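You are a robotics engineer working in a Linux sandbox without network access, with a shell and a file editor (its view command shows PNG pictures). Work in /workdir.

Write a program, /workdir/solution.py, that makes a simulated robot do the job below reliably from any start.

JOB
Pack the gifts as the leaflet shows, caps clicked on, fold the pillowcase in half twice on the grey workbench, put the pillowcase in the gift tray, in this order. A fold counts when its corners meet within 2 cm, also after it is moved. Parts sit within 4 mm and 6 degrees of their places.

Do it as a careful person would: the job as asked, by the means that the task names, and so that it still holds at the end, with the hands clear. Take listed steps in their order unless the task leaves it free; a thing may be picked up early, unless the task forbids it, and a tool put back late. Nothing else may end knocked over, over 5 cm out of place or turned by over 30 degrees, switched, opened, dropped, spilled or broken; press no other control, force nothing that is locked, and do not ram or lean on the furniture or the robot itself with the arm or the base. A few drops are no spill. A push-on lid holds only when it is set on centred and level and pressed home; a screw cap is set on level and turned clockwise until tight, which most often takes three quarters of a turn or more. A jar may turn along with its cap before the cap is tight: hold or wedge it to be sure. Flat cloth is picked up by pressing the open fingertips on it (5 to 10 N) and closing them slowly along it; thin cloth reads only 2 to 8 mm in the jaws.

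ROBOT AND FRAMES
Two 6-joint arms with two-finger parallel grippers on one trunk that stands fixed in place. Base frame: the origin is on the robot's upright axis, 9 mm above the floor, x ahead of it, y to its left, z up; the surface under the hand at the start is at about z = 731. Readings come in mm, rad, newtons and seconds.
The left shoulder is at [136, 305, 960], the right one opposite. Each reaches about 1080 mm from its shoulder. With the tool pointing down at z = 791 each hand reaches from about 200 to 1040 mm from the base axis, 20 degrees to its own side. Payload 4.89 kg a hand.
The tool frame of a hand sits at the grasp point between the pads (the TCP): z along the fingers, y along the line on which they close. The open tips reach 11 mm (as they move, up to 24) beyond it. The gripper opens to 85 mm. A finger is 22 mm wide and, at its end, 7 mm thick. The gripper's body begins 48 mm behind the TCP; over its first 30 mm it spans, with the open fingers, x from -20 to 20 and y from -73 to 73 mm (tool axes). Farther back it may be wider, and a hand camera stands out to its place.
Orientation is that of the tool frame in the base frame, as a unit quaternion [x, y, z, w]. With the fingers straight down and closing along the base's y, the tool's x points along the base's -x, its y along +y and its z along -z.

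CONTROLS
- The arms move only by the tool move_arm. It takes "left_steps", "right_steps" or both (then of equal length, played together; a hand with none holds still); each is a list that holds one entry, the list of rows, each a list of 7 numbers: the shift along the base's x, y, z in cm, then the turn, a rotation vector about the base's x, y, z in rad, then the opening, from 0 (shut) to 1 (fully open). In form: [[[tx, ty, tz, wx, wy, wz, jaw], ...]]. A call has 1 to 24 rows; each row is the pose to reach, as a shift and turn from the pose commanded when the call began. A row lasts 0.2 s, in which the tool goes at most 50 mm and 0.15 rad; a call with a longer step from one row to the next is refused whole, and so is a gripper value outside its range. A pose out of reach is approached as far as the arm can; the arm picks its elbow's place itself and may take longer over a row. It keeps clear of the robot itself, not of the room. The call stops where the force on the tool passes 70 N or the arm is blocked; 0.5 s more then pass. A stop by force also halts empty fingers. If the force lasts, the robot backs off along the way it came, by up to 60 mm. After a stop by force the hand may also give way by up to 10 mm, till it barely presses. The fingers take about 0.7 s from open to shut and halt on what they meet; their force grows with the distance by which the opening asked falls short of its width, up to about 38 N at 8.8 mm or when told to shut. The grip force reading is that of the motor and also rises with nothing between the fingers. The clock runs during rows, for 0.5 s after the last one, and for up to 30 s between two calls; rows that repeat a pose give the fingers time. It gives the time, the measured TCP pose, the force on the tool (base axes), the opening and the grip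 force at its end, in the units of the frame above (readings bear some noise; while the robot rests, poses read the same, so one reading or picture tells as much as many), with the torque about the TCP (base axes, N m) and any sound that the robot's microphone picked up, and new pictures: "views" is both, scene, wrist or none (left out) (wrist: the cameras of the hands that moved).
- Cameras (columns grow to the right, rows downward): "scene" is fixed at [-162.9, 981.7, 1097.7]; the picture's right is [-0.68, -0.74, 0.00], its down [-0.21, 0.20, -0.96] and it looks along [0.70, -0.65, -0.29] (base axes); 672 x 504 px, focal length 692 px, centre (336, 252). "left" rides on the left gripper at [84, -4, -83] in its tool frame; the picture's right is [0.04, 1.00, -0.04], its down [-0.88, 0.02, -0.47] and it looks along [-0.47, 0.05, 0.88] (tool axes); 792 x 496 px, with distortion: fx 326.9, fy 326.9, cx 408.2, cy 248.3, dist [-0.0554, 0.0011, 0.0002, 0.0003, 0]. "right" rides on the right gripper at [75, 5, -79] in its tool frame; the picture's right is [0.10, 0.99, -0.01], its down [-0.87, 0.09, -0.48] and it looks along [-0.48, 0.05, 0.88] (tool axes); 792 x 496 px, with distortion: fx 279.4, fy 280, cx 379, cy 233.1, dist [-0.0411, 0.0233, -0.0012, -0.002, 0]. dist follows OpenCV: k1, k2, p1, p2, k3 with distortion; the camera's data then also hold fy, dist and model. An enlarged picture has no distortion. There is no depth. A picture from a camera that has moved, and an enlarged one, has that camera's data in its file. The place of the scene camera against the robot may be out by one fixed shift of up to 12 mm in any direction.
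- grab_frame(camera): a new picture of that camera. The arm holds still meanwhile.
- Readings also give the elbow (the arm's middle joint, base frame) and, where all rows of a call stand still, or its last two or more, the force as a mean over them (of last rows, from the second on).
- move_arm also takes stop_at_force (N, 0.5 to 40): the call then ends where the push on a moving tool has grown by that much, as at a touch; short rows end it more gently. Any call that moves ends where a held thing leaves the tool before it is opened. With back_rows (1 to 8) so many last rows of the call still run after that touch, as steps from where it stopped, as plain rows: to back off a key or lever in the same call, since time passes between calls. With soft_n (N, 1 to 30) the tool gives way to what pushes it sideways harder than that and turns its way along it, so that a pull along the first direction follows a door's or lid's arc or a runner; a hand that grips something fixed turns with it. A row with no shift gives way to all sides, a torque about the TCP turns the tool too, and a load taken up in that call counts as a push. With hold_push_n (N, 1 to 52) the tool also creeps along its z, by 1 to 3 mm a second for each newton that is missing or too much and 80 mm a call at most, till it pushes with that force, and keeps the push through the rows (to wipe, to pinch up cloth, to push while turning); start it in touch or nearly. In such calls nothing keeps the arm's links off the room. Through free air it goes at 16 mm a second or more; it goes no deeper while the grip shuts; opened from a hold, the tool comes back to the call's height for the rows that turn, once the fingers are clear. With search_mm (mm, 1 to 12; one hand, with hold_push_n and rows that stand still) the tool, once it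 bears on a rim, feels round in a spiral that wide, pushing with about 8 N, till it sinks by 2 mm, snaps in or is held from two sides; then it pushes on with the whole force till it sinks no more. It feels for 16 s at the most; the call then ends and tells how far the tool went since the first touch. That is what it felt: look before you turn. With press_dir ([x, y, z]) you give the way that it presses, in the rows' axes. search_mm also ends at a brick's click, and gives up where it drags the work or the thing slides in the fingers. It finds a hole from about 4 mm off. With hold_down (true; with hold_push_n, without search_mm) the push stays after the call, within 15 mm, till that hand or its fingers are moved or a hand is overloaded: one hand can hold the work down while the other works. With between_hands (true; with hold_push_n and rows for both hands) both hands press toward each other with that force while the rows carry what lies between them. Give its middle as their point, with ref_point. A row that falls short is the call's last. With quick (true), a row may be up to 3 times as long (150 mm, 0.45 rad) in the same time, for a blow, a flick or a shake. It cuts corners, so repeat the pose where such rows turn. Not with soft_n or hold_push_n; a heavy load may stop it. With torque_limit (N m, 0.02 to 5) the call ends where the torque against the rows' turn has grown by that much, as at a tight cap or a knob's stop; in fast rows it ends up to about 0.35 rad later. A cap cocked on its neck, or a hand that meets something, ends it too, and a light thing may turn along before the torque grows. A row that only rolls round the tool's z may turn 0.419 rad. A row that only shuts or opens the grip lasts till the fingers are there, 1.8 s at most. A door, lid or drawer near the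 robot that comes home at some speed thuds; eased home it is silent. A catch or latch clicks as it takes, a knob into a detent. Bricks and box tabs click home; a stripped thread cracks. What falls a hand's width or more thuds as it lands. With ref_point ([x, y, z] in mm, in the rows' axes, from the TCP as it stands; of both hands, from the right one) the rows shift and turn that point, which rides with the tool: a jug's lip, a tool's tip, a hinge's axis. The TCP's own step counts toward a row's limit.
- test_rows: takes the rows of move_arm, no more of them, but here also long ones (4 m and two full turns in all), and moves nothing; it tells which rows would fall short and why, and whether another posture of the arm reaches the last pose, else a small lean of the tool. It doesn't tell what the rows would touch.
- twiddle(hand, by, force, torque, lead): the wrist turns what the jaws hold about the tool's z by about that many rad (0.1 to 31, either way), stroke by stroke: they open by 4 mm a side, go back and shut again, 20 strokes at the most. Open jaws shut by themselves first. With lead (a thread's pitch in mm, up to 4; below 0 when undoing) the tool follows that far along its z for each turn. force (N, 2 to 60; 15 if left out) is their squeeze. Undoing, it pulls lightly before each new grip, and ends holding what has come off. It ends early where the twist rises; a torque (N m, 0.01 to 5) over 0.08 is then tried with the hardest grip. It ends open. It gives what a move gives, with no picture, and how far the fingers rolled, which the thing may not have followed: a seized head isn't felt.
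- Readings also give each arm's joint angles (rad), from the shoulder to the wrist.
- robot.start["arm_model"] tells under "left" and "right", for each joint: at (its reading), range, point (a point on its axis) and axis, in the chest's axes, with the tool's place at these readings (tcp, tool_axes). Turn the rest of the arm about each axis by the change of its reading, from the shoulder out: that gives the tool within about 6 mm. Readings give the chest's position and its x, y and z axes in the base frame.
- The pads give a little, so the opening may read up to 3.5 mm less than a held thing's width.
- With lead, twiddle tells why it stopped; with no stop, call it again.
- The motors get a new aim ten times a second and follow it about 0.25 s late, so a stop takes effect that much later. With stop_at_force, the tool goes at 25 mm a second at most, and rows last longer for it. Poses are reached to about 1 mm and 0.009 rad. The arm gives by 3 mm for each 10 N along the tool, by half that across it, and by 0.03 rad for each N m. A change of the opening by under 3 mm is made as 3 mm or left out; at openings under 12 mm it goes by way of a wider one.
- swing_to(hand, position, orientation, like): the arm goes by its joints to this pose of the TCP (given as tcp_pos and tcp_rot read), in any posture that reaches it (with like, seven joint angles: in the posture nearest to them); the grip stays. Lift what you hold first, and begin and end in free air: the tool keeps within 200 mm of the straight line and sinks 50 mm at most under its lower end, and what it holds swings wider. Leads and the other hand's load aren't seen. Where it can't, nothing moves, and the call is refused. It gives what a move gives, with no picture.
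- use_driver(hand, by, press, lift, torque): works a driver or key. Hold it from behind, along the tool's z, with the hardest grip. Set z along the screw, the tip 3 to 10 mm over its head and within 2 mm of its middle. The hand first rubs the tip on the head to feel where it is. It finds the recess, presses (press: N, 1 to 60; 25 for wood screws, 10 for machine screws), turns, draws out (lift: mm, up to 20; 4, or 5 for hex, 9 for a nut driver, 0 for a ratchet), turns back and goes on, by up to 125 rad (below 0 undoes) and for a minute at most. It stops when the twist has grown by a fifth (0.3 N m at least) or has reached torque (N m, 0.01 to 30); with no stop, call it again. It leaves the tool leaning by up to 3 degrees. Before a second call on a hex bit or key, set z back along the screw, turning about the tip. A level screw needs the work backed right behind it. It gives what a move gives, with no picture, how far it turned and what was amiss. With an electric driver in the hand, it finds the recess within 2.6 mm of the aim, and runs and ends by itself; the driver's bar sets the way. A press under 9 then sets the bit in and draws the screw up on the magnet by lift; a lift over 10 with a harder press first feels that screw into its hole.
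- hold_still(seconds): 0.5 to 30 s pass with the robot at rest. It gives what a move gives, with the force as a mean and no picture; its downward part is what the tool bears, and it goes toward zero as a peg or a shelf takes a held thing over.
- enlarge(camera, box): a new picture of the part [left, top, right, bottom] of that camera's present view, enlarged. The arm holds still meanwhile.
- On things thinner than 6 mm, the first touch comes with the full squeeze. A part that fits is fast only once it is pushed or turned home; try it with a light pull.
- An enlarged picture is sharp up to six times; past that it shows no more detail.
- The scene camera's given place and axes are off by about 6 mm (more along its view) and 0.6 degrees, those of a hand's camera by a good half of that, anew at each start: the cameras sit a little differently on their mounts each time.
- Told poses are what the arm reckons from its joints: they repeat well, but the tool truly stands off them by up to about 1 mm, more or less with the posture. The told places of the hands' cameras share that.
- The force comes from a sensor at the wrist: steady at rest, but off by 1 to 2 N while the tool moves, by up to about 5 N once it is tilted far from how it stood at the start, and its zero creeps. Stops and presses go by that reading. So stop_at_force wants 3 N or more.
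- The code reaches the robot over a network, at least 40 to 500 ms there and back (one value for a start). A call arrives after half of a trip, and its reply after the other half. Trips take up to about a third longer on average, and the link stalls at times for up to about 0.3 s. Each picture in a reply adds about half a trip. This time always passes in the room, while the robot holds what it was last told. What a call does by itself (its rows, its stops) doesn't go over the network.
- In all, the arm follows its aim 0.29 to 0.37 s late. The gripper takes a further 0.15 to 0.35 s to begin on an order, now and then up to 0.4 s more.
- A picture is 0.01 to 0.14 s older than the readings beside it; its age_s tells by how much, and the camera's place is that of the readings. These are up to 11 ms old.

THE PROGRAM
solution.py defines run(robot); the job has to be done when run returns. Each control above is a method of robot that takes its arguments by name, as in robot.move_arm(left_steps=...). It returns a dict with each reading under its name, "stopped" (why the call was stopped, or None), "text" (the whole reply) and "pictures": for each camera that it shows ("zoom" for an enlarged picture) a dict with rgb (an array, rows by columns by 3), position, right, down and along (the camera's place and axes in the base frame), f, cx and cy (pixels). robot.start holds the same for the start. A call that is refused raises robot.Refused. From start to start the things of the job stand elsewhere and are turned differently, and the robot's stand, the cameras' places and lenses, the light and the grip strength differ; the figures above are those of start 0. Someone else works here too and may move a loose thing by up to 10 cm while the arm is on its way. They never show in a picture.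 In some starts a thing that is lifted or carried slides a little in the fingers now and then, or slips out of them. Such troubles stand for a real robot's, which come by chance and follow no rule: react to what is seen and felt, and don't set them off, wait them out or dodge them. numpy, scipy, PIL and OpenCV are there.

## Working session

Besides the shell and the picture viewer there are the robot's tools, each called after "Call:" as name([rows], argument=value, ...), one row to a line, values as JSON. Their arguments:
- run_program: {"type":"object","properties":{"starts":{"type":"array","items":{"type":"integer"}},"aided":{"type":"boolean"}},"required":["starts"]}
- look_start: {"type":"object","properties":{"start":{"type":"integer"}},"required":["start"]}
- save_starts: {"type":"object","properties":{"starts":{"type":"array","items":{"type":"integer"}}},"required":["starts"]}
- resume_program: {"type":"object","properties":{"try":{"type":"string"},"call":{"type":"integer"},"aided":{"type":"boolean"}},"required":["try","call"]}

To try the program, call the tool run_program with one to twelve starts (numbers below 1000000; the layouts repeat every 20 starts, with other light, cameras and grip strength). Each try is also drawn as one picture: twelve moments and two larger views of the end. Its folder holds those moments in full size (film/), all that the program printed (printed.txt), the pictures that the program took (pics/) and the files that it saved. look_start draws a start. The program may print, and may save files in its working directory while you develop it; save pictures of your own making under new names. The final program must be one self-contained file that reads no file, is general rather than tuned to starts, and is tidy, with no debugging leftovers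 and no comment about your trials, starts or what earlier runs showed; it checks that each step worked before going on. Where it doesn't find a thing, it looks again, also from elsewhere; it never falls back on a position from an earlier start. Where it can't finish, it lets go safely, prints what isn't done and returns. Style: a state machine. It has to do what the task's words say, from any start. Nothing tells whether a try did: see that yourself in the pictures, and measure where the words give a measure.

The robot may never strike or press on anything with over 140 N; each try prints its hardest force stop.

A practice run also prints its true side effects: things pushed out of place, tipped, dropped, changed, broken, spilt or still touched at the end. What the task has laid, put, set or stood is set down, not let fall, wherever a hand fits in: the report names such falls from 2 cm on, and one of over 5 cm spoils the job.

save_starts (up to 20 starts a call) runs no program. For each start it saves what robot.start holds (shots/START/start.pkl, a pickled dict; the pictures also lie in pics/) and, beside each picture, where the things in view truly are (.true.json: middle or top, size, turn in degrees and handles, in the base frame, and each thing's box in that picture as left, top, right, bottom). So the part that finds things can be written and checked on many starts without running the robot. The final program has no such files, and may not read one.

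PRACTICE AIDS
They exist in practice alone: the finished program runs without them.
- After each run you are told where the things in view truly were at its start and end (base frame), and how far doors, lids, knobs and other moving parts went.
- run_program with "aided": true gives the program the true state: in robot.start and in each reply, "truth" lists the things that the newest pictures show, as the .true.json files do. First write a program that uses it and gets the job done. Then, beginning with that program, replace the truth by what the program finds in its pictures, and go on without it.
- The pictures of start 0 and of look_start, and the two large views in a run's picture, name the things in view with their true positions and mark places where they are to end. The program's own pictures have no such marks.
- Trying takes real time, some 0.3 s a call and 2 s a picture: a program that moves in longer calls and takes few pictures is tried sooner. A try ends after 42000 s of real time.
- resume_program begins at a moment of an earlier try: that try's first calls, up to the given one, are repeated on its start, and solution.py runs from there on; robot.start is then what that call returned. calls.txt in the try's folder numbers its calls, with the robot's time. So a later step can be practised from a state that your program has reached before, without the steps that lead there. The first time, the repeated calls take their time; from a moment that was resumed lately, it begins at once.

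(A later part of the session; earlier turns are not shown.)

```bash
cd /workdir && wc -l src/*.py dev/*.py && cat src/a_core.py
```

```text
   271 src/a_core.py
   297 src/b_view.py
   388 src/c_find.py
   187 src/d_grip.py
   136 src/e_cloth.py
   302 src/f_pack.py
    19 dev/data.py
    36 dev/h_base.py
    38 dev/h_c2.py
    47 dev/h_c3.py
    21 dev/h_c4.py
    37 dev/h_cloth.py
    35 dev/h_data.py
    26 dev/h_folds.py
     3 dev/h_key.py
    46 dev/h_p1.py
    18 dev/h_p2.py
    43 dev/h_pack.py
     7 dev/mkkey.py
    22 dev/pk.py
    22 dev/plan_dbg.py
    17 dev/plan_test.py
    12 dev/t_cal.py
    25 dev/t_find.py
     9 dev/t_leaf.py
    13 dev/t_parts.py
    23 dev/t_plan.py
    12 dev/t_tray.py
  2112 total
"""Packs a gift tray, folds a pillowcase twice and lays it in the tray.

Lengths are in mm, angles in rad and forces in N; places are in the robot's base frame.
"""
import itertools
from collections import namedtuple
from enum import Enum, auto
from functools import cached_property

import cv2
import numpy as np
from scipy import ndimage
from scipy.optimize import least_squares
from scipy.spatial import cKDTree
from scipy.spatial.transform import Rotation

HANDS = ("left", "right")
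UP = np.array([0.0, 0.0, 1.0])
FULL_OPEN = 85.0
TIP = 24.0                  # how far the shut fingertips reach beyond the TCP
ROW_SHIFT, ROW_TURN, CALL_ROWS = 46.0, 0.14, 24


class Trouble(Exception):
    """A step did not work."""


class Slipped(Trouble):
    """What was held has left the fingers."""


# ---------------------------------------------------------------- geometry

def unit(v):
    return np.asarray(v, float) / np.linalg.norm(v)


def heading(angle):
    """The level unit vector at this angle from the base's x axis."""
    return np.array([np.cos(angle), np.sin(angle), 0.0])


def bearing(v):
    return float(np.arctan2(v[1], v[0]))


def wrap(angle):
    return (angle + np.pi) % (2 * np.pi) - np.pi


def at_height(point, z):
    return np.array([point[0], point[1], z], float)


def level_distance(a, b):
    return float(np.hypot(a[0] - b[0], a[1] - b[1]))


def pointing_down(yaw, pitch=0.0):
    """Fingers down, the hand camera looking along `yaw`; `pitch` swings the fingertips that way."""
    return Rotation.from_euler("ZY", [yaw, np.pi - pitch])


def tip_reach(opening):
    """How far the fingertips reach beyond the TCP at this opening."""
    link = 57.15
    return TIP - link + np.sqrt(link ** 2 - (opening / 2 - 6) ** 2)


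def capsule_gap(first, second):
    """The least distance between two sets of capsules, each (starts, ends, radii)."""
    (a0, a1, ra), (b0, b1, rb) = first, second
    points = (a0[:, None] + np.linspace(0, 1, 12)[:, None] * (a1 - a0)[:, None])[:, :, None]
    along = b1 - b0
    share = np.clip(((points - b0) * along).sum(-1) / np.maximum((along ** 2).sum(-1), 1e-9), 0, 1)
    distance = np.linalg.norm(points - b0 - share[..., None] * along, axis=-1)
    return float((distance.min(1) - ra[:, None] - rb).min())


def capsules(items):
    return tuple(np.array(column, float) for column in zip(*items))


# ---------------------------------------------------------------- arms

Posture = namedtuple("Posture", "spare roll links")
Step = namedtuple("Step", "pos rot jaw")
TOOL = Step(np.zeros(3), Rotation.identity(), 0.0)


class Arm:
    """Elbow-up inverse kinematics, to tell beforehand what can be reached and how near the arms come."""

    def __init__(self, model, chest):
        points, axes = np.array(model["point"]) + chest, np.array(model["axis"])
        normal = axes[1]

        def in_plane(v):
            return np.linalg.norm(v - (v @ normal) * normal)

        self.base = points[0]
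        self.offsets = [(points[k] - points[0]) @ normal for k in (1, 3, 5)]
        self.upper, self.fore = in_plane(points[3] - points[1]), in_plane(points[4] - points[3])
        self.wrist = abs((points[6] - points[5]) @ axes[5])
        self.hand = abs((np.array(model["tcp"]) + chest - points[5]) @ axes[6])
        self.roll_limit = model["range"][6][1]

    def posture(self, pos, rot):
        """The posture for a TCP pose, with the reach that it leaves spare; None if there is none."""
        x, y, z = rot.as_matrix().T
        wrist = pos - self.hand * z
        radius = level_distance(wrist, self.base)
        if radius < abs(self.offsets[2]) + 60:
            return None
        swing = bearing(wrist - self.base) - np.arcsin(self.offsets[2] / radius)
        out, normal = heading(swing), heading(swing + np.pi / 2)
        if abs(z @ normal) > 0.96:
            return None
        last = unit(np.cross(z, normal))
        knuckle = wrist - self.wrist * last
        far, high = (knuckle - self.base) @ out, (knuckle - self.base)[2]
        span = np.hypot(far, high)
        roll = np.arctan2(np.cross(-last, x) @ z, -last @ x)
        spare = min(self.upper + self.fore - span, far - 140, 300 * (self.roll_limit - abs(roll)))
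        if spare < 0:
            return None
        rise = np.arctan2(high, far) + np.arccos((span ** 2 + self.upper ** 2 - self.fore ** 2) / (2 * span * self.upper))
        elbow = self.base + self.upper * (np.cos(rise) * out + np.sin(rise) * UP)
        upper, fore, tool = (offset * normal for offset in self.offsets)
        side = unit(tool)
        links = [(self.base + upper, elbow + upper, 62), (elbow + upper + side * 10, elbow + fore, 62),
                 (elbow + fore, knuckle - tool + fore, 45), (knuckle - tool + fore - side * 15, knuckle + side * 15, 45),
                 (knuckle, wrist, 42), (wrist - z * 15, wrist + z * 150, 42),
                 (pos - z * 55 - y * 45, pos - z * 55 + y * 45, 25), (pos - z * 110 + x * 30, pos - z * 90 + x * 88, 25)]
        return Posture(spare, roll, capsules(links))


def between(start, end, count):
    """`count` even steps from one pose to another, all with the opening of the latter."""
    turn = (end.rot * start.rot.inv()).as_rotvec()
    return [Step(start.pos + (end.pos - start.pos) * s, Rotation.from_rotvec(turn * s) * start.rot, end.jaw)
            for s in np.arange(1, count + 1) / count]


class Rig:
    """The robot's controls, in terms of absolute poses."""

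    def __init__(self, robot):
        self.robot = robot
        self.reading = robot.start
        chest = np.array(robot.start["chest position"])
        self.arms = {hand: Arm(robot.start["arm_model"][hand], chest) for hand in HANDS}
        self.aim = {hand: self.measured(hand)._replace(jaw=min(self.opening(hand), FULL_OPEN)) for hand in HANDS}
        self.unsure = set()         # hands whose commanded pose has been moved by a touch
        self.sounds = []

    def measured(self, hand):
        return Step(np.array(self.reading[hand + "_tcp_pos"]), Rotation.from_quat(self.reading[hand + "_tcp_rot"]),
                    self.opening(hand))

    def opening(self, hand):
        return self.reading[hand + "_opening"]

    def force(self, hand):
        return np.array(self.reading[hand + "_contact_force"])

    def spare_reach(self, hand, pose):
        posture = self.arms[hand].posture(pose.pos, pose.rot)
        return posture.spare if posture else -100.0

    def arm_gap(self, poses):
        postures = [self.arms[hand].posture(pose.pos, pose.rot) for hand, pose in poses.items()]
        return capsule_gap(*(posture.links for posture in postures)) if len(postures) == 2 and all(postures) else np.inf

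    def margin(self, poses, gap=5.0):
        """The least of the spare reach at these poses and of what the arms have to spare beyond a gap between them."""
        return min(*(self.spare_reach(hand, pose) for hand, pose in poses.items()), self.arm_gap(poses) - gap)

    def rows(self, paths, stride):
        """Splits the waypoints of the hands into rows that are played together."""
        rows = {hand: [] for hand in paths}
        last = {hand: self.aim[hand] for hand in paths}
        for goals in zip(*paths.values()):
            goals = dict(zip(paths, goals))
            count = max(max(np.linalg.norm(goal.pos - last[hand].pos) / stride,
                            (goal.rot * last[hand].rot.inv()).magnitude() / ROW_TURN) for hand, goal in goals.items())
            for hand in paths:
                rows[hand] += between(last[hand], goals[hand], max(1, int(np.ceil(count - 0.03))))
            last = goals
        return rows

    def play(self, paths, stride=ROW_SHIFT, **options):
        """Moves the hands through their waypoints; tells whether a touch that was asked for ended the move."""
        feeling = "stop_at_force" in options or "search_mm" in options
        while all(paths.values()):
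            rows = self.rows(paths, stride)
            part = {hand: steps[:CALL_ROWS] for hand, steps in rows.items()}
            paths = {hand: steps[CALL_ROWS:] for hand, steps in rows.items()}
            arguments = {hand + "_steps": [[self.row(hand, step) for step in steps]] for hand, steps in part.items()}
            try:
                self.reading = self.robot.move_arm(**arguments, **options)
            except self.robot.Refused as refusal:
                raise Trouble(f"a move was refused ({refusal})") from refusal
            stopped = self.reading["stopped"]
            self.sounds.append(str(self.reading.get("heard")))
            for hand, steps in part.items():
                self.note_aim(hand, steps[-1], bool(stopped) or "hold_push_n" in options or "soft_n" in options)
            if stopped and "left the tool" in stopped:
                raise Slipped("what was held slipped out of the fingers")
            if stopped and ("blocked" in stopped or not feeling):
                raise Trouble(stopped)
            if stopped:
                return True
        return False

    def row(self, hand, step):
        start = self.aim[hand]
        return [*((step.pos - start.pos) / 10).tolist(), *(step.rot * start.rot.inv()).as_rotvec().tolist(),
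                float(np.clip(step.jaw / FULL_OPEN, 0, 1))]

    def note_aim(self, hand, step, touched):
        """After a touch the commanded pose is only known again once the hand has moved off freely."""
        measured = self.measured(hand)._replace(jaw=step.jaw)
        adrift = touched or hand in self.unsure or np.linalg.norm(measured.pos - step.pos) > 3
        if touched:
            self.unsure.add(hand)
        elif np.linalg.norm(measured.pos - self.aim[hand].pos) > 10:
            self.unsure.discard(hand)
        self.aim[hand] = measured if adrift else step

    def move(self, hand, pos=None, rot=None, jaw=None, **options):
        """A straight move of one hand; what is left out stays as it is."""
        goal = Step(*(now if new is None else new for now, new in zip(self.aim[hand], (pos, rot, jaw))))
        return self.play({hand: [goal]}, **options)

    def shift(self, hands, by, jaw=None, **options):
        paths = {hand: [Step(self.aim[hand].pos + by, self.aim[hand].rot, self.aim[hand].jaw if jaw is None else jaw)]
                 for hand in hands}
        return self.play(paths, **options)

    def sweep(self, hand, start, goal, count=8):
        """Waypoints from one pose to another that turn the way round that the wrist's range allows."""
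        def yaw_and_lean(rot):
            z = rot.apply(UP)
            lean = np.cross(-UP, z)
            lean *= np.arccos(np.clip(-z[2], -1, 1)) / max(np.linalg.norm(lean), 1e-9)
            return bearing((Rotation.from_rotvec(-lean) * rot).apply([-1, 0, 0])), lean

        arm = self.arms[hand]
        (yaw, lean), (end_yaw, end_lean) = yaw_and_lean(start.rot), yaw_and_lean(goal.rot)
        turn = wrap(end_yaw - yaw)
        before, after = arm.posture(start.pos, start.rot), arm.posture(goal.pos, goal.rot)
        if before and after:
            needed = before.roll - after.roll + wrap(bearing(goal.pos - arm.base) - bearing(start.pos - arm.base))
            turn = needed + wrap(turn - needed)
        return [Step(start.pos + (goal.pos - start.pos) * s,
                     Rotation.from_rotvec(lean + (end_lean - lean) * s) * pointing_down(yaw + turn * s), goal.jaw)
                for s in np.arange(1, count + 1) / count]

    def travel(self, goals, height, stride=ROW_SHIFT):
        """Takes the hands to their goals, crossing over at `height` at least."""
        paths = {}
        for hand, goal in goals.items():
            start = self.aim[hand]
            risen = start._replace(pos=at_height(start.pos, max(start.pos[2], height)))
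            above = goal._replace(pos=at_height(goal.pos, max(goal.pos[2], height)))
            paths[hand] = [risen, *self.sweep(hand, risen, above, 4), above, goal, goal]
        for steps in list(zip(*paths.values()))[1:]:
            if self.arm_gap({**self.aim, **dict(zip(paths, steps))}) < min(self.arm_gap(self.aim), 0) - 5:
                raise Trouble("one arm is in the way of the other")
        self.play(paths, stride)
```

```bash
cd /workdir && cat src/b_view.py
```

```text
# ---------------------------------------------------------------- pictures

PLAIN_FOCAL = 400.0             # a picture with a longer focal length (in pixels) is an enlarged one


class Chart:
    """A level grid of points: its columns run along `angle`, its rows to the left of that."""

    def __init__(self, centre, angle, size, cell):
        self.centre, self.angle, self.size, self.cell = np.array(centre, float), angle, size, cell
        self.axes = np.array([heading(angle), heading(angle + np.pi / 2)])
        self.shape = (int(size[1] / cell), int(size[0] / cell))
        self.middle = (np.array(self.shape[::-1]) - 1) / 2

    def raised(self, by):
        return Chart(self.centre + UP * by, self.angle, self.size, self.cell)

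    def place(self, cells):
        return self.centre + (np.asarray(cells) - self.middle) * self.cell @ self.axes

    def cells(self, points):
        return (np.asarray(points) - self.centre) @ self.axes.T / self.cell + self.middle

    def points(self):
        return self.place(np.stack(np.meshgrid(np.arange(self.shape[1]), np.arange(self.shape[0])), -1))


def gripper_boxes(opening):
    """Boxes round the fingers and the gripper's body, as corners in the tool frame."""
    inner, tip = opening / 2, tip_reach(opening)
    boxes = [list(itertools.product((-38, 38), (-45, 45), (-100, -72)))]
    for side in (-1, 1):
        boxes.append(list(itertools.product((-14, 14), (side * (inner - 3), side * (inner + 12)), (tip - 42, tip + 3))))
        boxes.append(list(itertools.product((-17, 17), (side * (inner - 1), side * (inner + 30)), (tip - 38,)))
                     + list(itertools.product((-22, 22), (side * 5, side * (inner + 36)), (-78,))))
    return np.array(boxes, float)


class Camera:
    """What is learnt about a hand's camera: the error (turn, shift) of its told place, and its colour cast."""

    def __init__(self):
        self.mount = np.zeros(6)
        self.cast = np.zeros(3, np.float32)


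class View:
    """A picture of a hand's camera."""

    def __init__(self, picture, hand_pose, camera):
        self.rgb = np.ascontiguousarray(picture["rgb"])
        self.smooth = cv2.GaussianBlur(self.rgb.astype(np.float32), (0, 0), 0.8)
        self.picture, self.hand_pose, self.camera = picture, hand_pose, camera
        self.last_layer = (None, None)
        self.told_axes = Rotation.from_matrix([picture["right"], picture["down"], picture["along"]]).as_matrix()
        self.told_position = np.array(picture["position"], float)
        self.focal = np.array([picture["f"], picture.get("fy") or picture["f"]])
        self.centre = np.array([picture["cx"], picture["cy"]])
        self.distortion = np.zeros(5) if picture.get("dist") is None else np.array(picture["dist"], float)
        self.free = np.full(self.rgb.shape[:2], 255, np.uint8)
        for box in gripper_boxes(hand_pose.jaw):
            self.cover(self.free, hand_pose.pos + hand_pose.rot.apply(box))

    @property
    def axes(self):
        return cv2.Rodrigues(self.camera.mount[:3])[0] @ self.told_axes

    @property
    def position(self):
        return self.told_position + self.camera.mount[3:] @ self.told_axes

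    @cached_property
    def reduced(self):
        share = PLAIN_FOCAL / self.focal[0]
        (f, fy), (cx, cy) = self.focal * share, (self.centre + 0.5) * share - 0.5
        rgb = cv2.resize(self.rgb, None, fx=share, fy=share, interpolation=cv2.INTER_AREA)
        return View({**self.picture, "rgb": rgb, "f": f, "fy": fy, "cx": cx, "cy": cy}, self.hand_pose, self.camera)

    @property
    def coarse(self):
        """The same view with no more detail than a plain picture has."""
        return self.reduced if self.focal[0] > PLAIN_FOCAL else self

    def layer(self, colour):
        """A colour measure of the logarithms of red, green and blue, balanced so that the workbench is grey."""
        if self.last_layer[0] is not colour:
            self.last_layer = colour, colour(*cv2.split(np.log(self.smooth + 12) - self.camera.cast))
        return self.last_layer[1]

    @cached_property
    def edge_field(self):
        """For each pixel the doubled angle of its edge's normal, as a vector that is long where the edge is clear."""
        x, y = (cv2.Sobel(self.smooth, cv2.CV_32F, k, 1 - k, scale=1 / 8) for k in (1, 0))
        xx, yy, xy = (x * x).sum(-1), (y * y).sum(-1), (x * y).sum(-1)
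        return cv2.GaussianBlur(np.stack([xx - yy, 2 * xy], -1) / (xx + yy + 25)[..., None], (0, 0), 0.8)

    def project(self, points):
        local = (np.asarray(points) - self.position) @ self.axes.T
        flat = local[..., :2] / np.maximum(local[..., 2:], 1.0)
        x, y = flat[..., 0], flat[..., 1]
        k1, k2, p1, p2, k3 = self.distortion
        square = np.minimum(x * x + y * y, 4.0)
        radial = 1 + square * (k1 + square * (k2 + square * k3))
        bent = np.stack([x * radial + 2 * p1 * x * y + p2 * (square + 2 * x * x),
                         y * radial + 2 * p2 * x * y + p1 * (square + 2 * y * y)], -1)
        return np.clip(bent * self.focal + self.centre, -2e4, 2e4)

    def local_rays(self, pixels):
        bent = (np.asarray(pixels, float).reshape(-1, 1, 2) - self.centre) / self.focal
        flat = cv2.undistortPointsIter(bent, np.eye(3), self.distortion, None, None, (cv2.TERM_CRITERIA_COUNT, 20, 0))
        rays = np.c_[flat[:, 0], np.ones(len(flat))]
        return rays / np.linalg.norm(rays, axis=1, keepdims=True)

    def on_level(self, pixels, height):
        """Where the rays through these pixels meet a level plane."""
        rays = self.local_rays(pixels) @ self.axes
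        return self.position + rays * (height - self.position[2]) / np.minimum(rays[:, 2:], -1e-3)

    def cover(self, mask, points):
        """Blanks what the convex body with these corners hides."""
        cv2.fillConvexPoly(mask, cv2.convexHull(np.round(self.project(points)).astype(np.int32)), 0)

    def sample(self, points, layer=None):
        """The colours (or the values of another layer) at these points, and whether each is in plain view."""
        pixels = self.project(points)
        return lookup(self.rgb if layer is None else layer, pixels), lookup(self.free, pixels) == 255


class Eyes:
    """Takes pictures with the hands' cameras."""

    def __init__(self, rig):
        self.rig = rig
        self.cameras = {hand: Camera() for hand in HANDS}
        self.first = {hand: (self.view(hand, rig.robot.start["pictures"][hand]), rig.measured(hand)) for hand in HANDS}

    def view(self, hand, picture):
        return View(picture, self.rig.measured(hand), self.cameras[hand])

    def look(self, hand):
        return self.view(hand, self.rig.robot.grab_frame(camera=hand)["pictures"][hand])

    def closeup(self, hand, point, radius):
        """An enlarged picture of what lies within `radius` of a point."""
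        (view, then), now = self.first[hand], self.rig.measured(hand)
        point = then.pos + (then.rot * now.rot.inv()).apply(point - now.pos)
        size = np.array(view.free.shape[::-1]) - 1
        half = np.clip(radius * view.focal[0] / max((point - view.position) @ view.axes[2], 1.0), 40, size[1] / 2) * size / size[1]
        centre = np.clip(view.project(point), half, size - half)
        box = np.r_[centre - half, centre + half].round().astype(int).tolist()
        return self.view(hand, self.rig.robot.enlarge(camera=hand, box=box)["pictures"]["zoom"])


def viewpoint(point, yaw, pitch, distance):
    """The pose from which a hand's camera sees a point just clear of the fingers."""
    rot = pointing_down(yaw, pitch)
    return Step(point - rot.apply(np.array([80.0, 0.0, -80.0]) + unit([-0.35, 0.0, 1.0]) * distance), rot, FULL_OPEN)


def lookup(image, pixels):
    """Bilinear samples of an image; zero outside it."""
    flat = np.asarray(pixels, np.float32).reshape(-1, 2)
    padded = np.resize(flat, (len(flat) // 1024 + 1, 1024, 2))
    values = cv2.remap(image, padded, None, cv2.INTER_LINEAR)
    return values.reshape(-1, *image.shape[2:])[:len(flat)].reshape(*pixels.shape[:-1], *image.shape[2:])


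def crossing(origin_a, rays_a, origin_b, rays_b):
    """For pairs of rays: the points where they pass each other, and the angles by which they miss."""
    normal = np.cross(rays_a, rays_b)
    size = np.maximum((normal ** 2).sum(-1, keepdims=True), 1e-12)
    base = origin_b - origin_a
    far_a = (np.cross(base, rays_b) * normal).sum(-1, keepdims=True) / size
    far_b = (np.cross(base, rays_a) * normal).sum(-1, keepdims=True) / size
    miss = (base * normal).sum(-1, keepdims=True) / np.sqrt(size) / np.maximum(np.hypot(far_a, far_b), 1.0)
    return (origin_a + rays_a * far_a + origin_b + rays_b * far_b) / 2, miss[..., 0]


def landmarks(view, chart, strips=4):
    """Rays and descriptors of distinct spots, found in the picture as laid flat on the chart, strip by strip."""
    grey_levels = cv2.cvtColor(view.rgb, cv2.COLOR_RGB2GRAY)
    length, width = chart.size[0], chart.size[1] / strips
    places, looks = [], []
    for offset in (np.arange(strips) - (strips - 1) / 2) * width:
        strip = Chart(chart.centre + chart.axes[1] * offset, chart.angle, (length, width + 30), 1.3)
        flat, seen = view.sample(strip.points(), grey_levels)
        spots, descriptors = cv2.SIFT_create(500, contrastThreshold=0.015).detectAndCompute(
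            cv2.createCLAHE(2.0, (6, 3)).apply(flat), cv2.erode(seen.astype(np.uint8), np.ones((23, 23)), borderValue=0))
        places += [strip.place(spot.pt) for spot in spots]
        looks += list(descriptors) if spots else []
    return (view.local_rays(view.project(places)), np.array(looks)) if len(places) > 1 else (None, None)


def calibrate(views, cameras, chart):
    """Corrects the cameras' mounts till the rays to common landmarks meet."""
    marks = [landmarks(view, chart) for view in views]
    pairs = []
    for (a, (rays_a, looks_a)), (b, (rays_b, looks_b)) in itertools.combinations(zip(views, marks), 2):
        if looks_a is None or looks_b is None or np.linalg.norm(a.position - b.position) < 60:
            continue
        found = np.array([(best.queryIdx, best.trainIdx) for best, second in cv2.BFMatcher().knnMatch(looks_a, looks_b, 2)
                          if best.distance < 0.75 * second.distance], int).reshape(-1, 2)
        rays_a, rays_b = rays_a[found[:, 0]], rays_b[found[:, 1]]
        points, miss = crossing(a.position, rays_a @ a.axes, b.position, rays_b @ b.axes)
        good = (abs(miss) < 0.03) & (points[:, 2] > -60) & (points[:, 2] < chart.centre[2] + 200)
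        pairs.append((a, rays_a[good], b, rays_b[good]))

    def misfit(values):
        for camera, change in zip(cameras, values.reshape(-1, 6)):
            camera.mount = change * np.repeat([0.005, 3.0], 3)
        misses = [crossing(a.position, rays_a @ a.axes, b.position, rays_b @ b.axes)[1] for a, rays_a, b, rays_b in pairs]
        return np.concatenate([miss / 0.001 for miss in misses] + [values])

    values = np.zeros(6 * len(cameras))
    for tolerance in (5.0, 1.0):
        values = least_squares(misfit, values, loss="cauchy", f_scale=tolerance, max_nfev=30).x
    misfit(values)


def balance(views, camera, chart):
    """Takes the commonest colour on the chart for the grey of the workbench."""
    colours = []
    for view in views:
        colour, seen = view.sample(chart.points(), view.smooth)
        colours.append(colour[seen & (colour.max(-1) < 235) & (colour.min(-1) > 50)])
    tints = np.log(np.concatenate(colours) + 12)
    tints -= tints[:, 1:2]
    cast = np.zeros(3)
    for width in (0.2, 0.12, 0.07, 0.05, 0.05):
        cast = np.average(tints, 0, np.exp(-((tints - cast) ** 2).sum(1) / width ** 2) + 1e-9)
    camera.cast = cast.astype(np.float32)


def edge_normals(view, points, tangents):
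    """Where edge points lie in the picture, the normals there, and the pixels per mm."""
    pixels = view.project(points)
    along = view.project(points + tangents * 0.5) - pixels
    normals = along[..., ::-1] * (1, -1) / np.maximum(np.linalg.norm(along, axis=-1, keepdims=True), 1e-9)
    return pixels, normals, view.focal[0] / np.maximum((points - view.position) @ view.axes[2], 1.0)


def nearest_edges(view, points, tangents, reach, colour=None):
    """Searches across predicted edges; gives the pixels found, their normals, pixels per mm, and their clarity (0 to 1).

    With `colour`, only edges count that have more of it to the left of their tangent.
    """
    pixels, normals, zoom = edge_normals(view, points, tangents)
    span = max(reach * np.median(zoom), 2.0)
    offsets = np.arange(-np.ceil(span) - 1.5, np.ceil(span) + 2, 0.5)
    lines = pixels[:, None] + offsets[:, None] * normals[:, None]
    beside = normals[:, None, ::-1] * (1, -1)
    values = np.mean([lookup(view.layer(colour) if colour else view.smooth, lines + beside * side) for side in (-1, 0, 1)], axis=0)
    slope = (values[:, 4:] - values[:, :-4]) / 2
    slope = np.maximum(slope * 200, 0) if colour else np.linalg.norm(slope, axis=-1)
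    left, here, right = slope[:, :-2], slope[:, 1:-1], slope[:, 2:]
    offsets = offsets[3:-3]
    merit = np.sqrt(here) * ((here >= left) & (here >= right)) * np.exp(-(offsets / span) ** 2)
    best = np.arange(len(points)), merit.argmax(1)
    shift = offsets[best[1]] + 0.25 * (left - right)[best] / np.minimum((left - 2 * here + right)[best], -1e-6)
    clarity = np.clip(here[best] / 4 - 0.5, 0, 1) * (merit[best] > 0) * (lookup(view.free, lines[:, [0, -1]]).min(1) == 255)
    return pixels + shift[:, None] * normals, normals, zoom, clarity


def fit_edges(views, outline, values, reaches, spread=np.inf, visible=None, colour=None):
    """Fits a model to the edges in the pictures; gives its values and the share of its outline that lies on an edge.

    outline(values, eye) gives points and tangents, visible(values, eye, points) which of them can be seen;
    `spread` tells how far each value is expected to lie from its first guess.
    """
    guess = values = np.array(values, float)
    for reach in (*reaches, None):
        found = []
        for view in views:
            points, tangents = outline(values, view.position)
            used = view.sample(points)[1] & (visible(values, view.position, points) if visible else True)
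            if used.any():
                found.append((view, used, *nearest_edges(view, points[used], tangents[used], reach or reaches[-1], colour)))
        if not found:
            return values, 0.0

        def gaps(trial):
            return np.concatenate([((view.project(outline(trial, view.position)[0][used]) - pixels) * normals).sum(-1) / zoom
                                   for view, used, pixels, normals, zoom, _ in found])

        clarity = np.concatenate([item[-1] for item in found])
        gap = gaps(values)
        if reach is None:
            return values, float(np.sum(clarity * np.exp(-(gap / 1.2) ** 2)) / max(len(gap), 25 * min(len(views), 3)))
        slopes = np.stack([(gaps(values + 1e-3 * change) - gap) / 1e-3 for change in np.eye(len(values))], 1)
        stiffness = np.diag(np.ones(len(values)) / np.square(spread) + 1e-6)
        step = np.zeros(len(values))
        for tolerance in reach * np.array([1, 0.5, 0.3, 0.25]):
            weighted = slopes.T * clarity / (1 + ((gap + slopes @ step) / tolerance) ** 2)
            step = np.linalg.solve(weighted @ slopes + stiffness, stiffness @ (guess - values) - weighted @ gap)
        values = values + step
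```

```bash
cd /workdir && cat src/e_cloth.py && cat dev/h_base.py && cat build.sh
```

```text
# ---------------------------------------------------------------- cloth handling

Line = namedtuple("Line", "point angle")       # where a pinch lies, and the direction in which its jaws close
Drape = namedtuple("Drape", "hang touch run hang_tilt tilt")


class Pinch:
    """One or two hands side by side on a pleat; `places` gives each hand's offset along the pleat and its camera's side."""

    def __init__(self, places):
        self.places = places
        self.hands = list(places)

    def poses(self, point, angle, jaw=0.0, tilt=0.0):
        """The hands' poses with the shut fingertips on the line; `tilt` leans the wrists along `angle`."""
        along = heading(angle + np.pi / 2)
        poses = {}
        for hand, (offset, camera_side) in self.places.items():
            rot = Rotation.from_rotvec(along * tilt) * pointing_down(angle - camera_side * np.pi / 2)
            poses[hand] = Step(point + along * offset - rot.apply(UP * TIP), rot, jaw)
        return poses

    def paths(self, frames):
        poses = [self.poses(*frame) for frame in frames]
        return {hand: [pose[hand] for pose in poses] for hand in self.hands}


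def hang_frames(start, end, drape):
    """Lifts a pleat till the cloth hangs free and takes it to where the laying begins."""
    top = start.point + UP * drape.hang
    begin = end.point - heading(end.angle) * drape.run + UP * drape.hang
    turn = wrap(end.angle - start.angle)
    return [(top + (begin - top) * s, start.angle + turn * s, 0.0, drape.hang_tilt * s) for s in np.linspace(0, 1, 5)]


def lay_frames(end, drape, count=16):
    """Lowers hanging cloth on a slant, so that it trails flat behind the pleat."""
    begin = end.point - heading(end.angle) * drape.run + UP * drape.touch
    low = end.point + UP * 13
    return [(begin + (low - begin) * s, end.angle, 0.0, drape.hang_tilt + (drape.tilt - drape.hang_tilt) * s)
            for s in np.linspace(0, 1, count + 1)]


def leave_frames(end, drape, jaw, back, height):
    """Opens the jaws and draws them off the pleat."""
    loose = end.point + UP * 18
    away = heading(end.angle) * back + UP * 10
    frames = [(loose + away * s, end.angle, jaw, drape.tilt) for s in (0, 0, 0, 1 / 3, 2 / 3, 1)]
    return frames + [(loose + away + UP * 40, end.angle, jaw, drape.tilt), (end.point + UP * height, end.angle, jaw, 0.0)]


EDGE_INSET = 21.0               # from a side edge to the pinches of the first fold
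OPEN_INSET, CREASE_INSET = 35.0, 32.0       # the same for the second fold
SPINE_GRIP = 80.0               # from the open edge to where one hand takes the twice folded cloth
LOOK_HEIGHT = 170.0
FoldPlan = namedtuple("FoldPlan", "pinch start end drape")


def plan_frames(plan):
    return (hang_frames(plan.start, plan.end, plan.drape)[::2] + lay_frames(plan.end, plan.drape, 2)[1:]
            + leave_frames(plan.end, plan.drape, 30, 25, LOOK_HEIGHT)[-2:])


def plan_margin(rig, plan, floor):
    """The least margin along a plan; it gives up early once that is under `floor`."""
    least = np.inf
    for frame in reversed(plan_frames(plan)):
        least = min(least, rig.margin(plan.pinch.poses(*frame)))
        if least < floor:
            break
    return least


def second_fold_plan(middle, angle, depth):
    """Halves a strip whose open edge has this middle and direction; the crease lies `depth` to the left."""
    pinch = Pinch({"right": (-OPEN_INSET, 1), "left": (CREASE_INSET - depth, -1)})
    return FoldPlan(pinch, Line(middle, angle), Line(middle + heading(angle) * 60, angle), Drape(150, 150, 210, 0.5, 0.5))


def spine_pinch():
    return Pinch({"right": (-SPINE_GRIP, 1)})


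def first_fold_plan(rig, centre, angle, length, width):
    """Chooses how far to turn and shift the cloth while it hangs, so that both arms can work on both folds."""
    ahead, left = heading(angle), heading(angle + np.pi / 2)
    depth, span = length / 2, width / 2 - EDGE_INSET
    pinch = Pinch({"left": (-span, -1), "right": (span, 1)})
    best, best_score = None, -np.inf
    for run, hang_tilt, back, turn in itertools.product((1.25, 1.1), (0.5, 0.65, 0.8), (20, 0, 35),
                                                        np.radians([66, 58, 74, 50])):
        end_angle = angle + np.pi - turn
        crease, side = heading(end_angle), heading(end_angle + np.pi / 2)
        middle = centre - ahead * back - left * 25
        overhang = back + abs(crease @ ahead) * depth / 2 + abs(side @ ahead) * width / 2 - length / 2 - 5
        cost = max(overhang, 0) + (hang_tilt - 0.5) * 20 + (1.25 - run) * 40
        plan = FoldPlan(pinch, Line(centre, angle + np.pi), Line(middle + crease * depth / 2, end_angle),
                        Drape(depth + 4, depth + 4, depth * run, hang_tilt, 0.5))
        margin = 30.0
        for stage in (plan, second_fold_plan(middle - crease * depth / 2, end_angle + np.pi / 2, depth)):
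            if margin - cost > best_score:
                margin = min(margin, plan_margin(rig, stage, best_score + cost))
        if margin - cost > best_score:
            best, best_score, best_margin = plan, margin - cost, margin
    return best, best_margin


def gather(rig, pinch, line, opening, push, rows, drag=0.0):
    """Presses the open fingertips on the cloth and closes them along it, the hands moving on by `drag`."""
    start = pinch.poses(line.point + UP * (tip_reach(opening) - TIP + 12), line.angle, opening)
    rig.play({hand: [step] for hand, step in start.items()}, stride=25)
    shares = np.arange(1, rows + 1) / rows
    rig.play({hand: [step] * 5 + [Step(step.pos + heading(line.angle) * drag * s, step.rot, opening * (1 - s)) for s in shares]
              for hand, step in start.items()}, hold_push_n=push)
    rig.shift(pinch.hands, UP * (4 + 0.4 * push))


def drape_cloth(rig, plan):
    """Lifts the pinched cloth, lays it down where the plan ends and lets go."""
    rig.play(plan.pinch.paths(hang_frames(plan.start, plan.end, plan.drape)), stride=25)
    if min(rig.opening(hand) for hand in plan.pinch.hands) < 1:
        raise Slipped("the pillowcase is not in the fingers")
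    rig.play(plan.pinch.paths(lay_frames(plan.end, plan.drape)), stride=25)
    rig.play(plan.pinch.paths(leave_frames(plan.end, plan.drape, 28, 25, LOOK_HEIGHT)))


def spread(rig, pinch, line, opening, push, drag=0.0):
    """Presses a pinched pleat down and flattens it by opening the fingertips on the cloth."""
    hand, = pinch.hands
    rig.play({hand: [rig.aim[hand]] * 6}, hold_push_n=push)
    start = rig.aim[hand]
    rig.play({hand: [Step(start.pos + UP * (tip_reach(opening * s) - TIP) + heading(line.angle) * drag * s, start.rot, opening * s)
                     for s in np.linspace(0.2, 1, 12)]})
    rig.shift(pinch.hands, UP * 40)


# ---- dev harness
import time
np.set_printoptions(precision=1, suppress=True, linewidth=170)
def log(*a):
    open('log.txt','a').write(' '.join(str(x) for x in a)+'\n')
class Spy:
    """wraps the robot: logs every call and keeps the truth"""
    def __init__(s,robot):
        s._r=robot; s.start=robot.start; s.Refused=robot.Refused; s.truth={}; s.n=0; s.t0=time.time(); s._take(robot.start); s.sc=robot.start['pictures'].get('scene')
    def _take(s,r):
        for t in r.get('truth') or []: s.truth[t['name']+('_top' if 'top' in t else '')]=t
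    def __getattr__(s,name):
        f=getattr(s._r,name)
        def call(**kw):
            r=f(**kw); s.n+=1; s._take(r)
            hs=[h for h in HANDS if h+'_steps' in kw or kw.get('hand')==h] or (HANDS if name=='hold_still' else [])
            if 'left_tcp_pos' in r:
                opt={k:v for k,v in kw.items() if not k.endswith('_steps')}
                extra={k:v for k,v in r.items() if not k.startswith(('left','right','chest','stopped')) and k not in('text','pictures','truth','time_s','stopped','arm_model')}
                log(f"  [{s.n}] t={r['time_s']} real={time.time()-s.t0:.0f}",opt or '',*[f"{h[0]}:{r[h+'_tcp_pos']} F{r[h+'_contact_force']} T{r[h+'_wrist_torque']} o{r[h+'_opening']} g{r[h+'_gripper_force']}" for h in hs],(r['stopped'] or '')[11:90],extra or '')
            return r
        return call
    def scene_zoom(s,p,half):
        if s.sc is None: s.sc=s.grab_frame(camera='scene')['pictures']['scene']
        c=s.sc; d=np.array(p)-c['position']; z=d@c['along']
        u=c['cx']+c['f']*(d@c['right'])/z; v=c['cy']+c['f']*(d@c['down'])/z; k=half*c['f']/z
        return s.enlarge(camera='scene',box=[int(b) for b in (max(0,u-k),max(0,v-k*.75),min(671,u+k),min(503,v+k*.75))])
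    def corners(s): return np.array(s.truth['pillowcase']['own_corners'])
    def rep(s,tag,o,angle,at=None,half=160,cam=None):
        if cam: s.grab_frame(camera=cam)
        else: s.scene_zoom(o if at is None else at,half)
        t=heading(angle); C=s.corners(); v=np.cross(UP,t); T=s.truth['pillowcase']
        D=np.linalg.norm(C[:,None]-C[None],axis=2)
        log('CL',tag,' '.join('(%d %d %d)'%(round((c-o)@t),round((c-o)@v),round(c[2]-o[2])) for c in C),'top',round(T['top_z']-o[2]),'open',T['lies_open'],'d03 %d d12 %d max %d'%(D[0,3],D[1,2],D.max()))
#!/bin/bash
# usage: build.sh harness...
cd /workdir; fs=""; for h in "$@"; do fs="$fs dev/$h.py"; done
cat src/[a-z]_*.py $fs > solution.py; python3 -m pyflakes solution.py 2>/dev/null | grep -v "unable to detect" | head; python3 -c "import ast;ast.parse(open('solution.py').read())"
```

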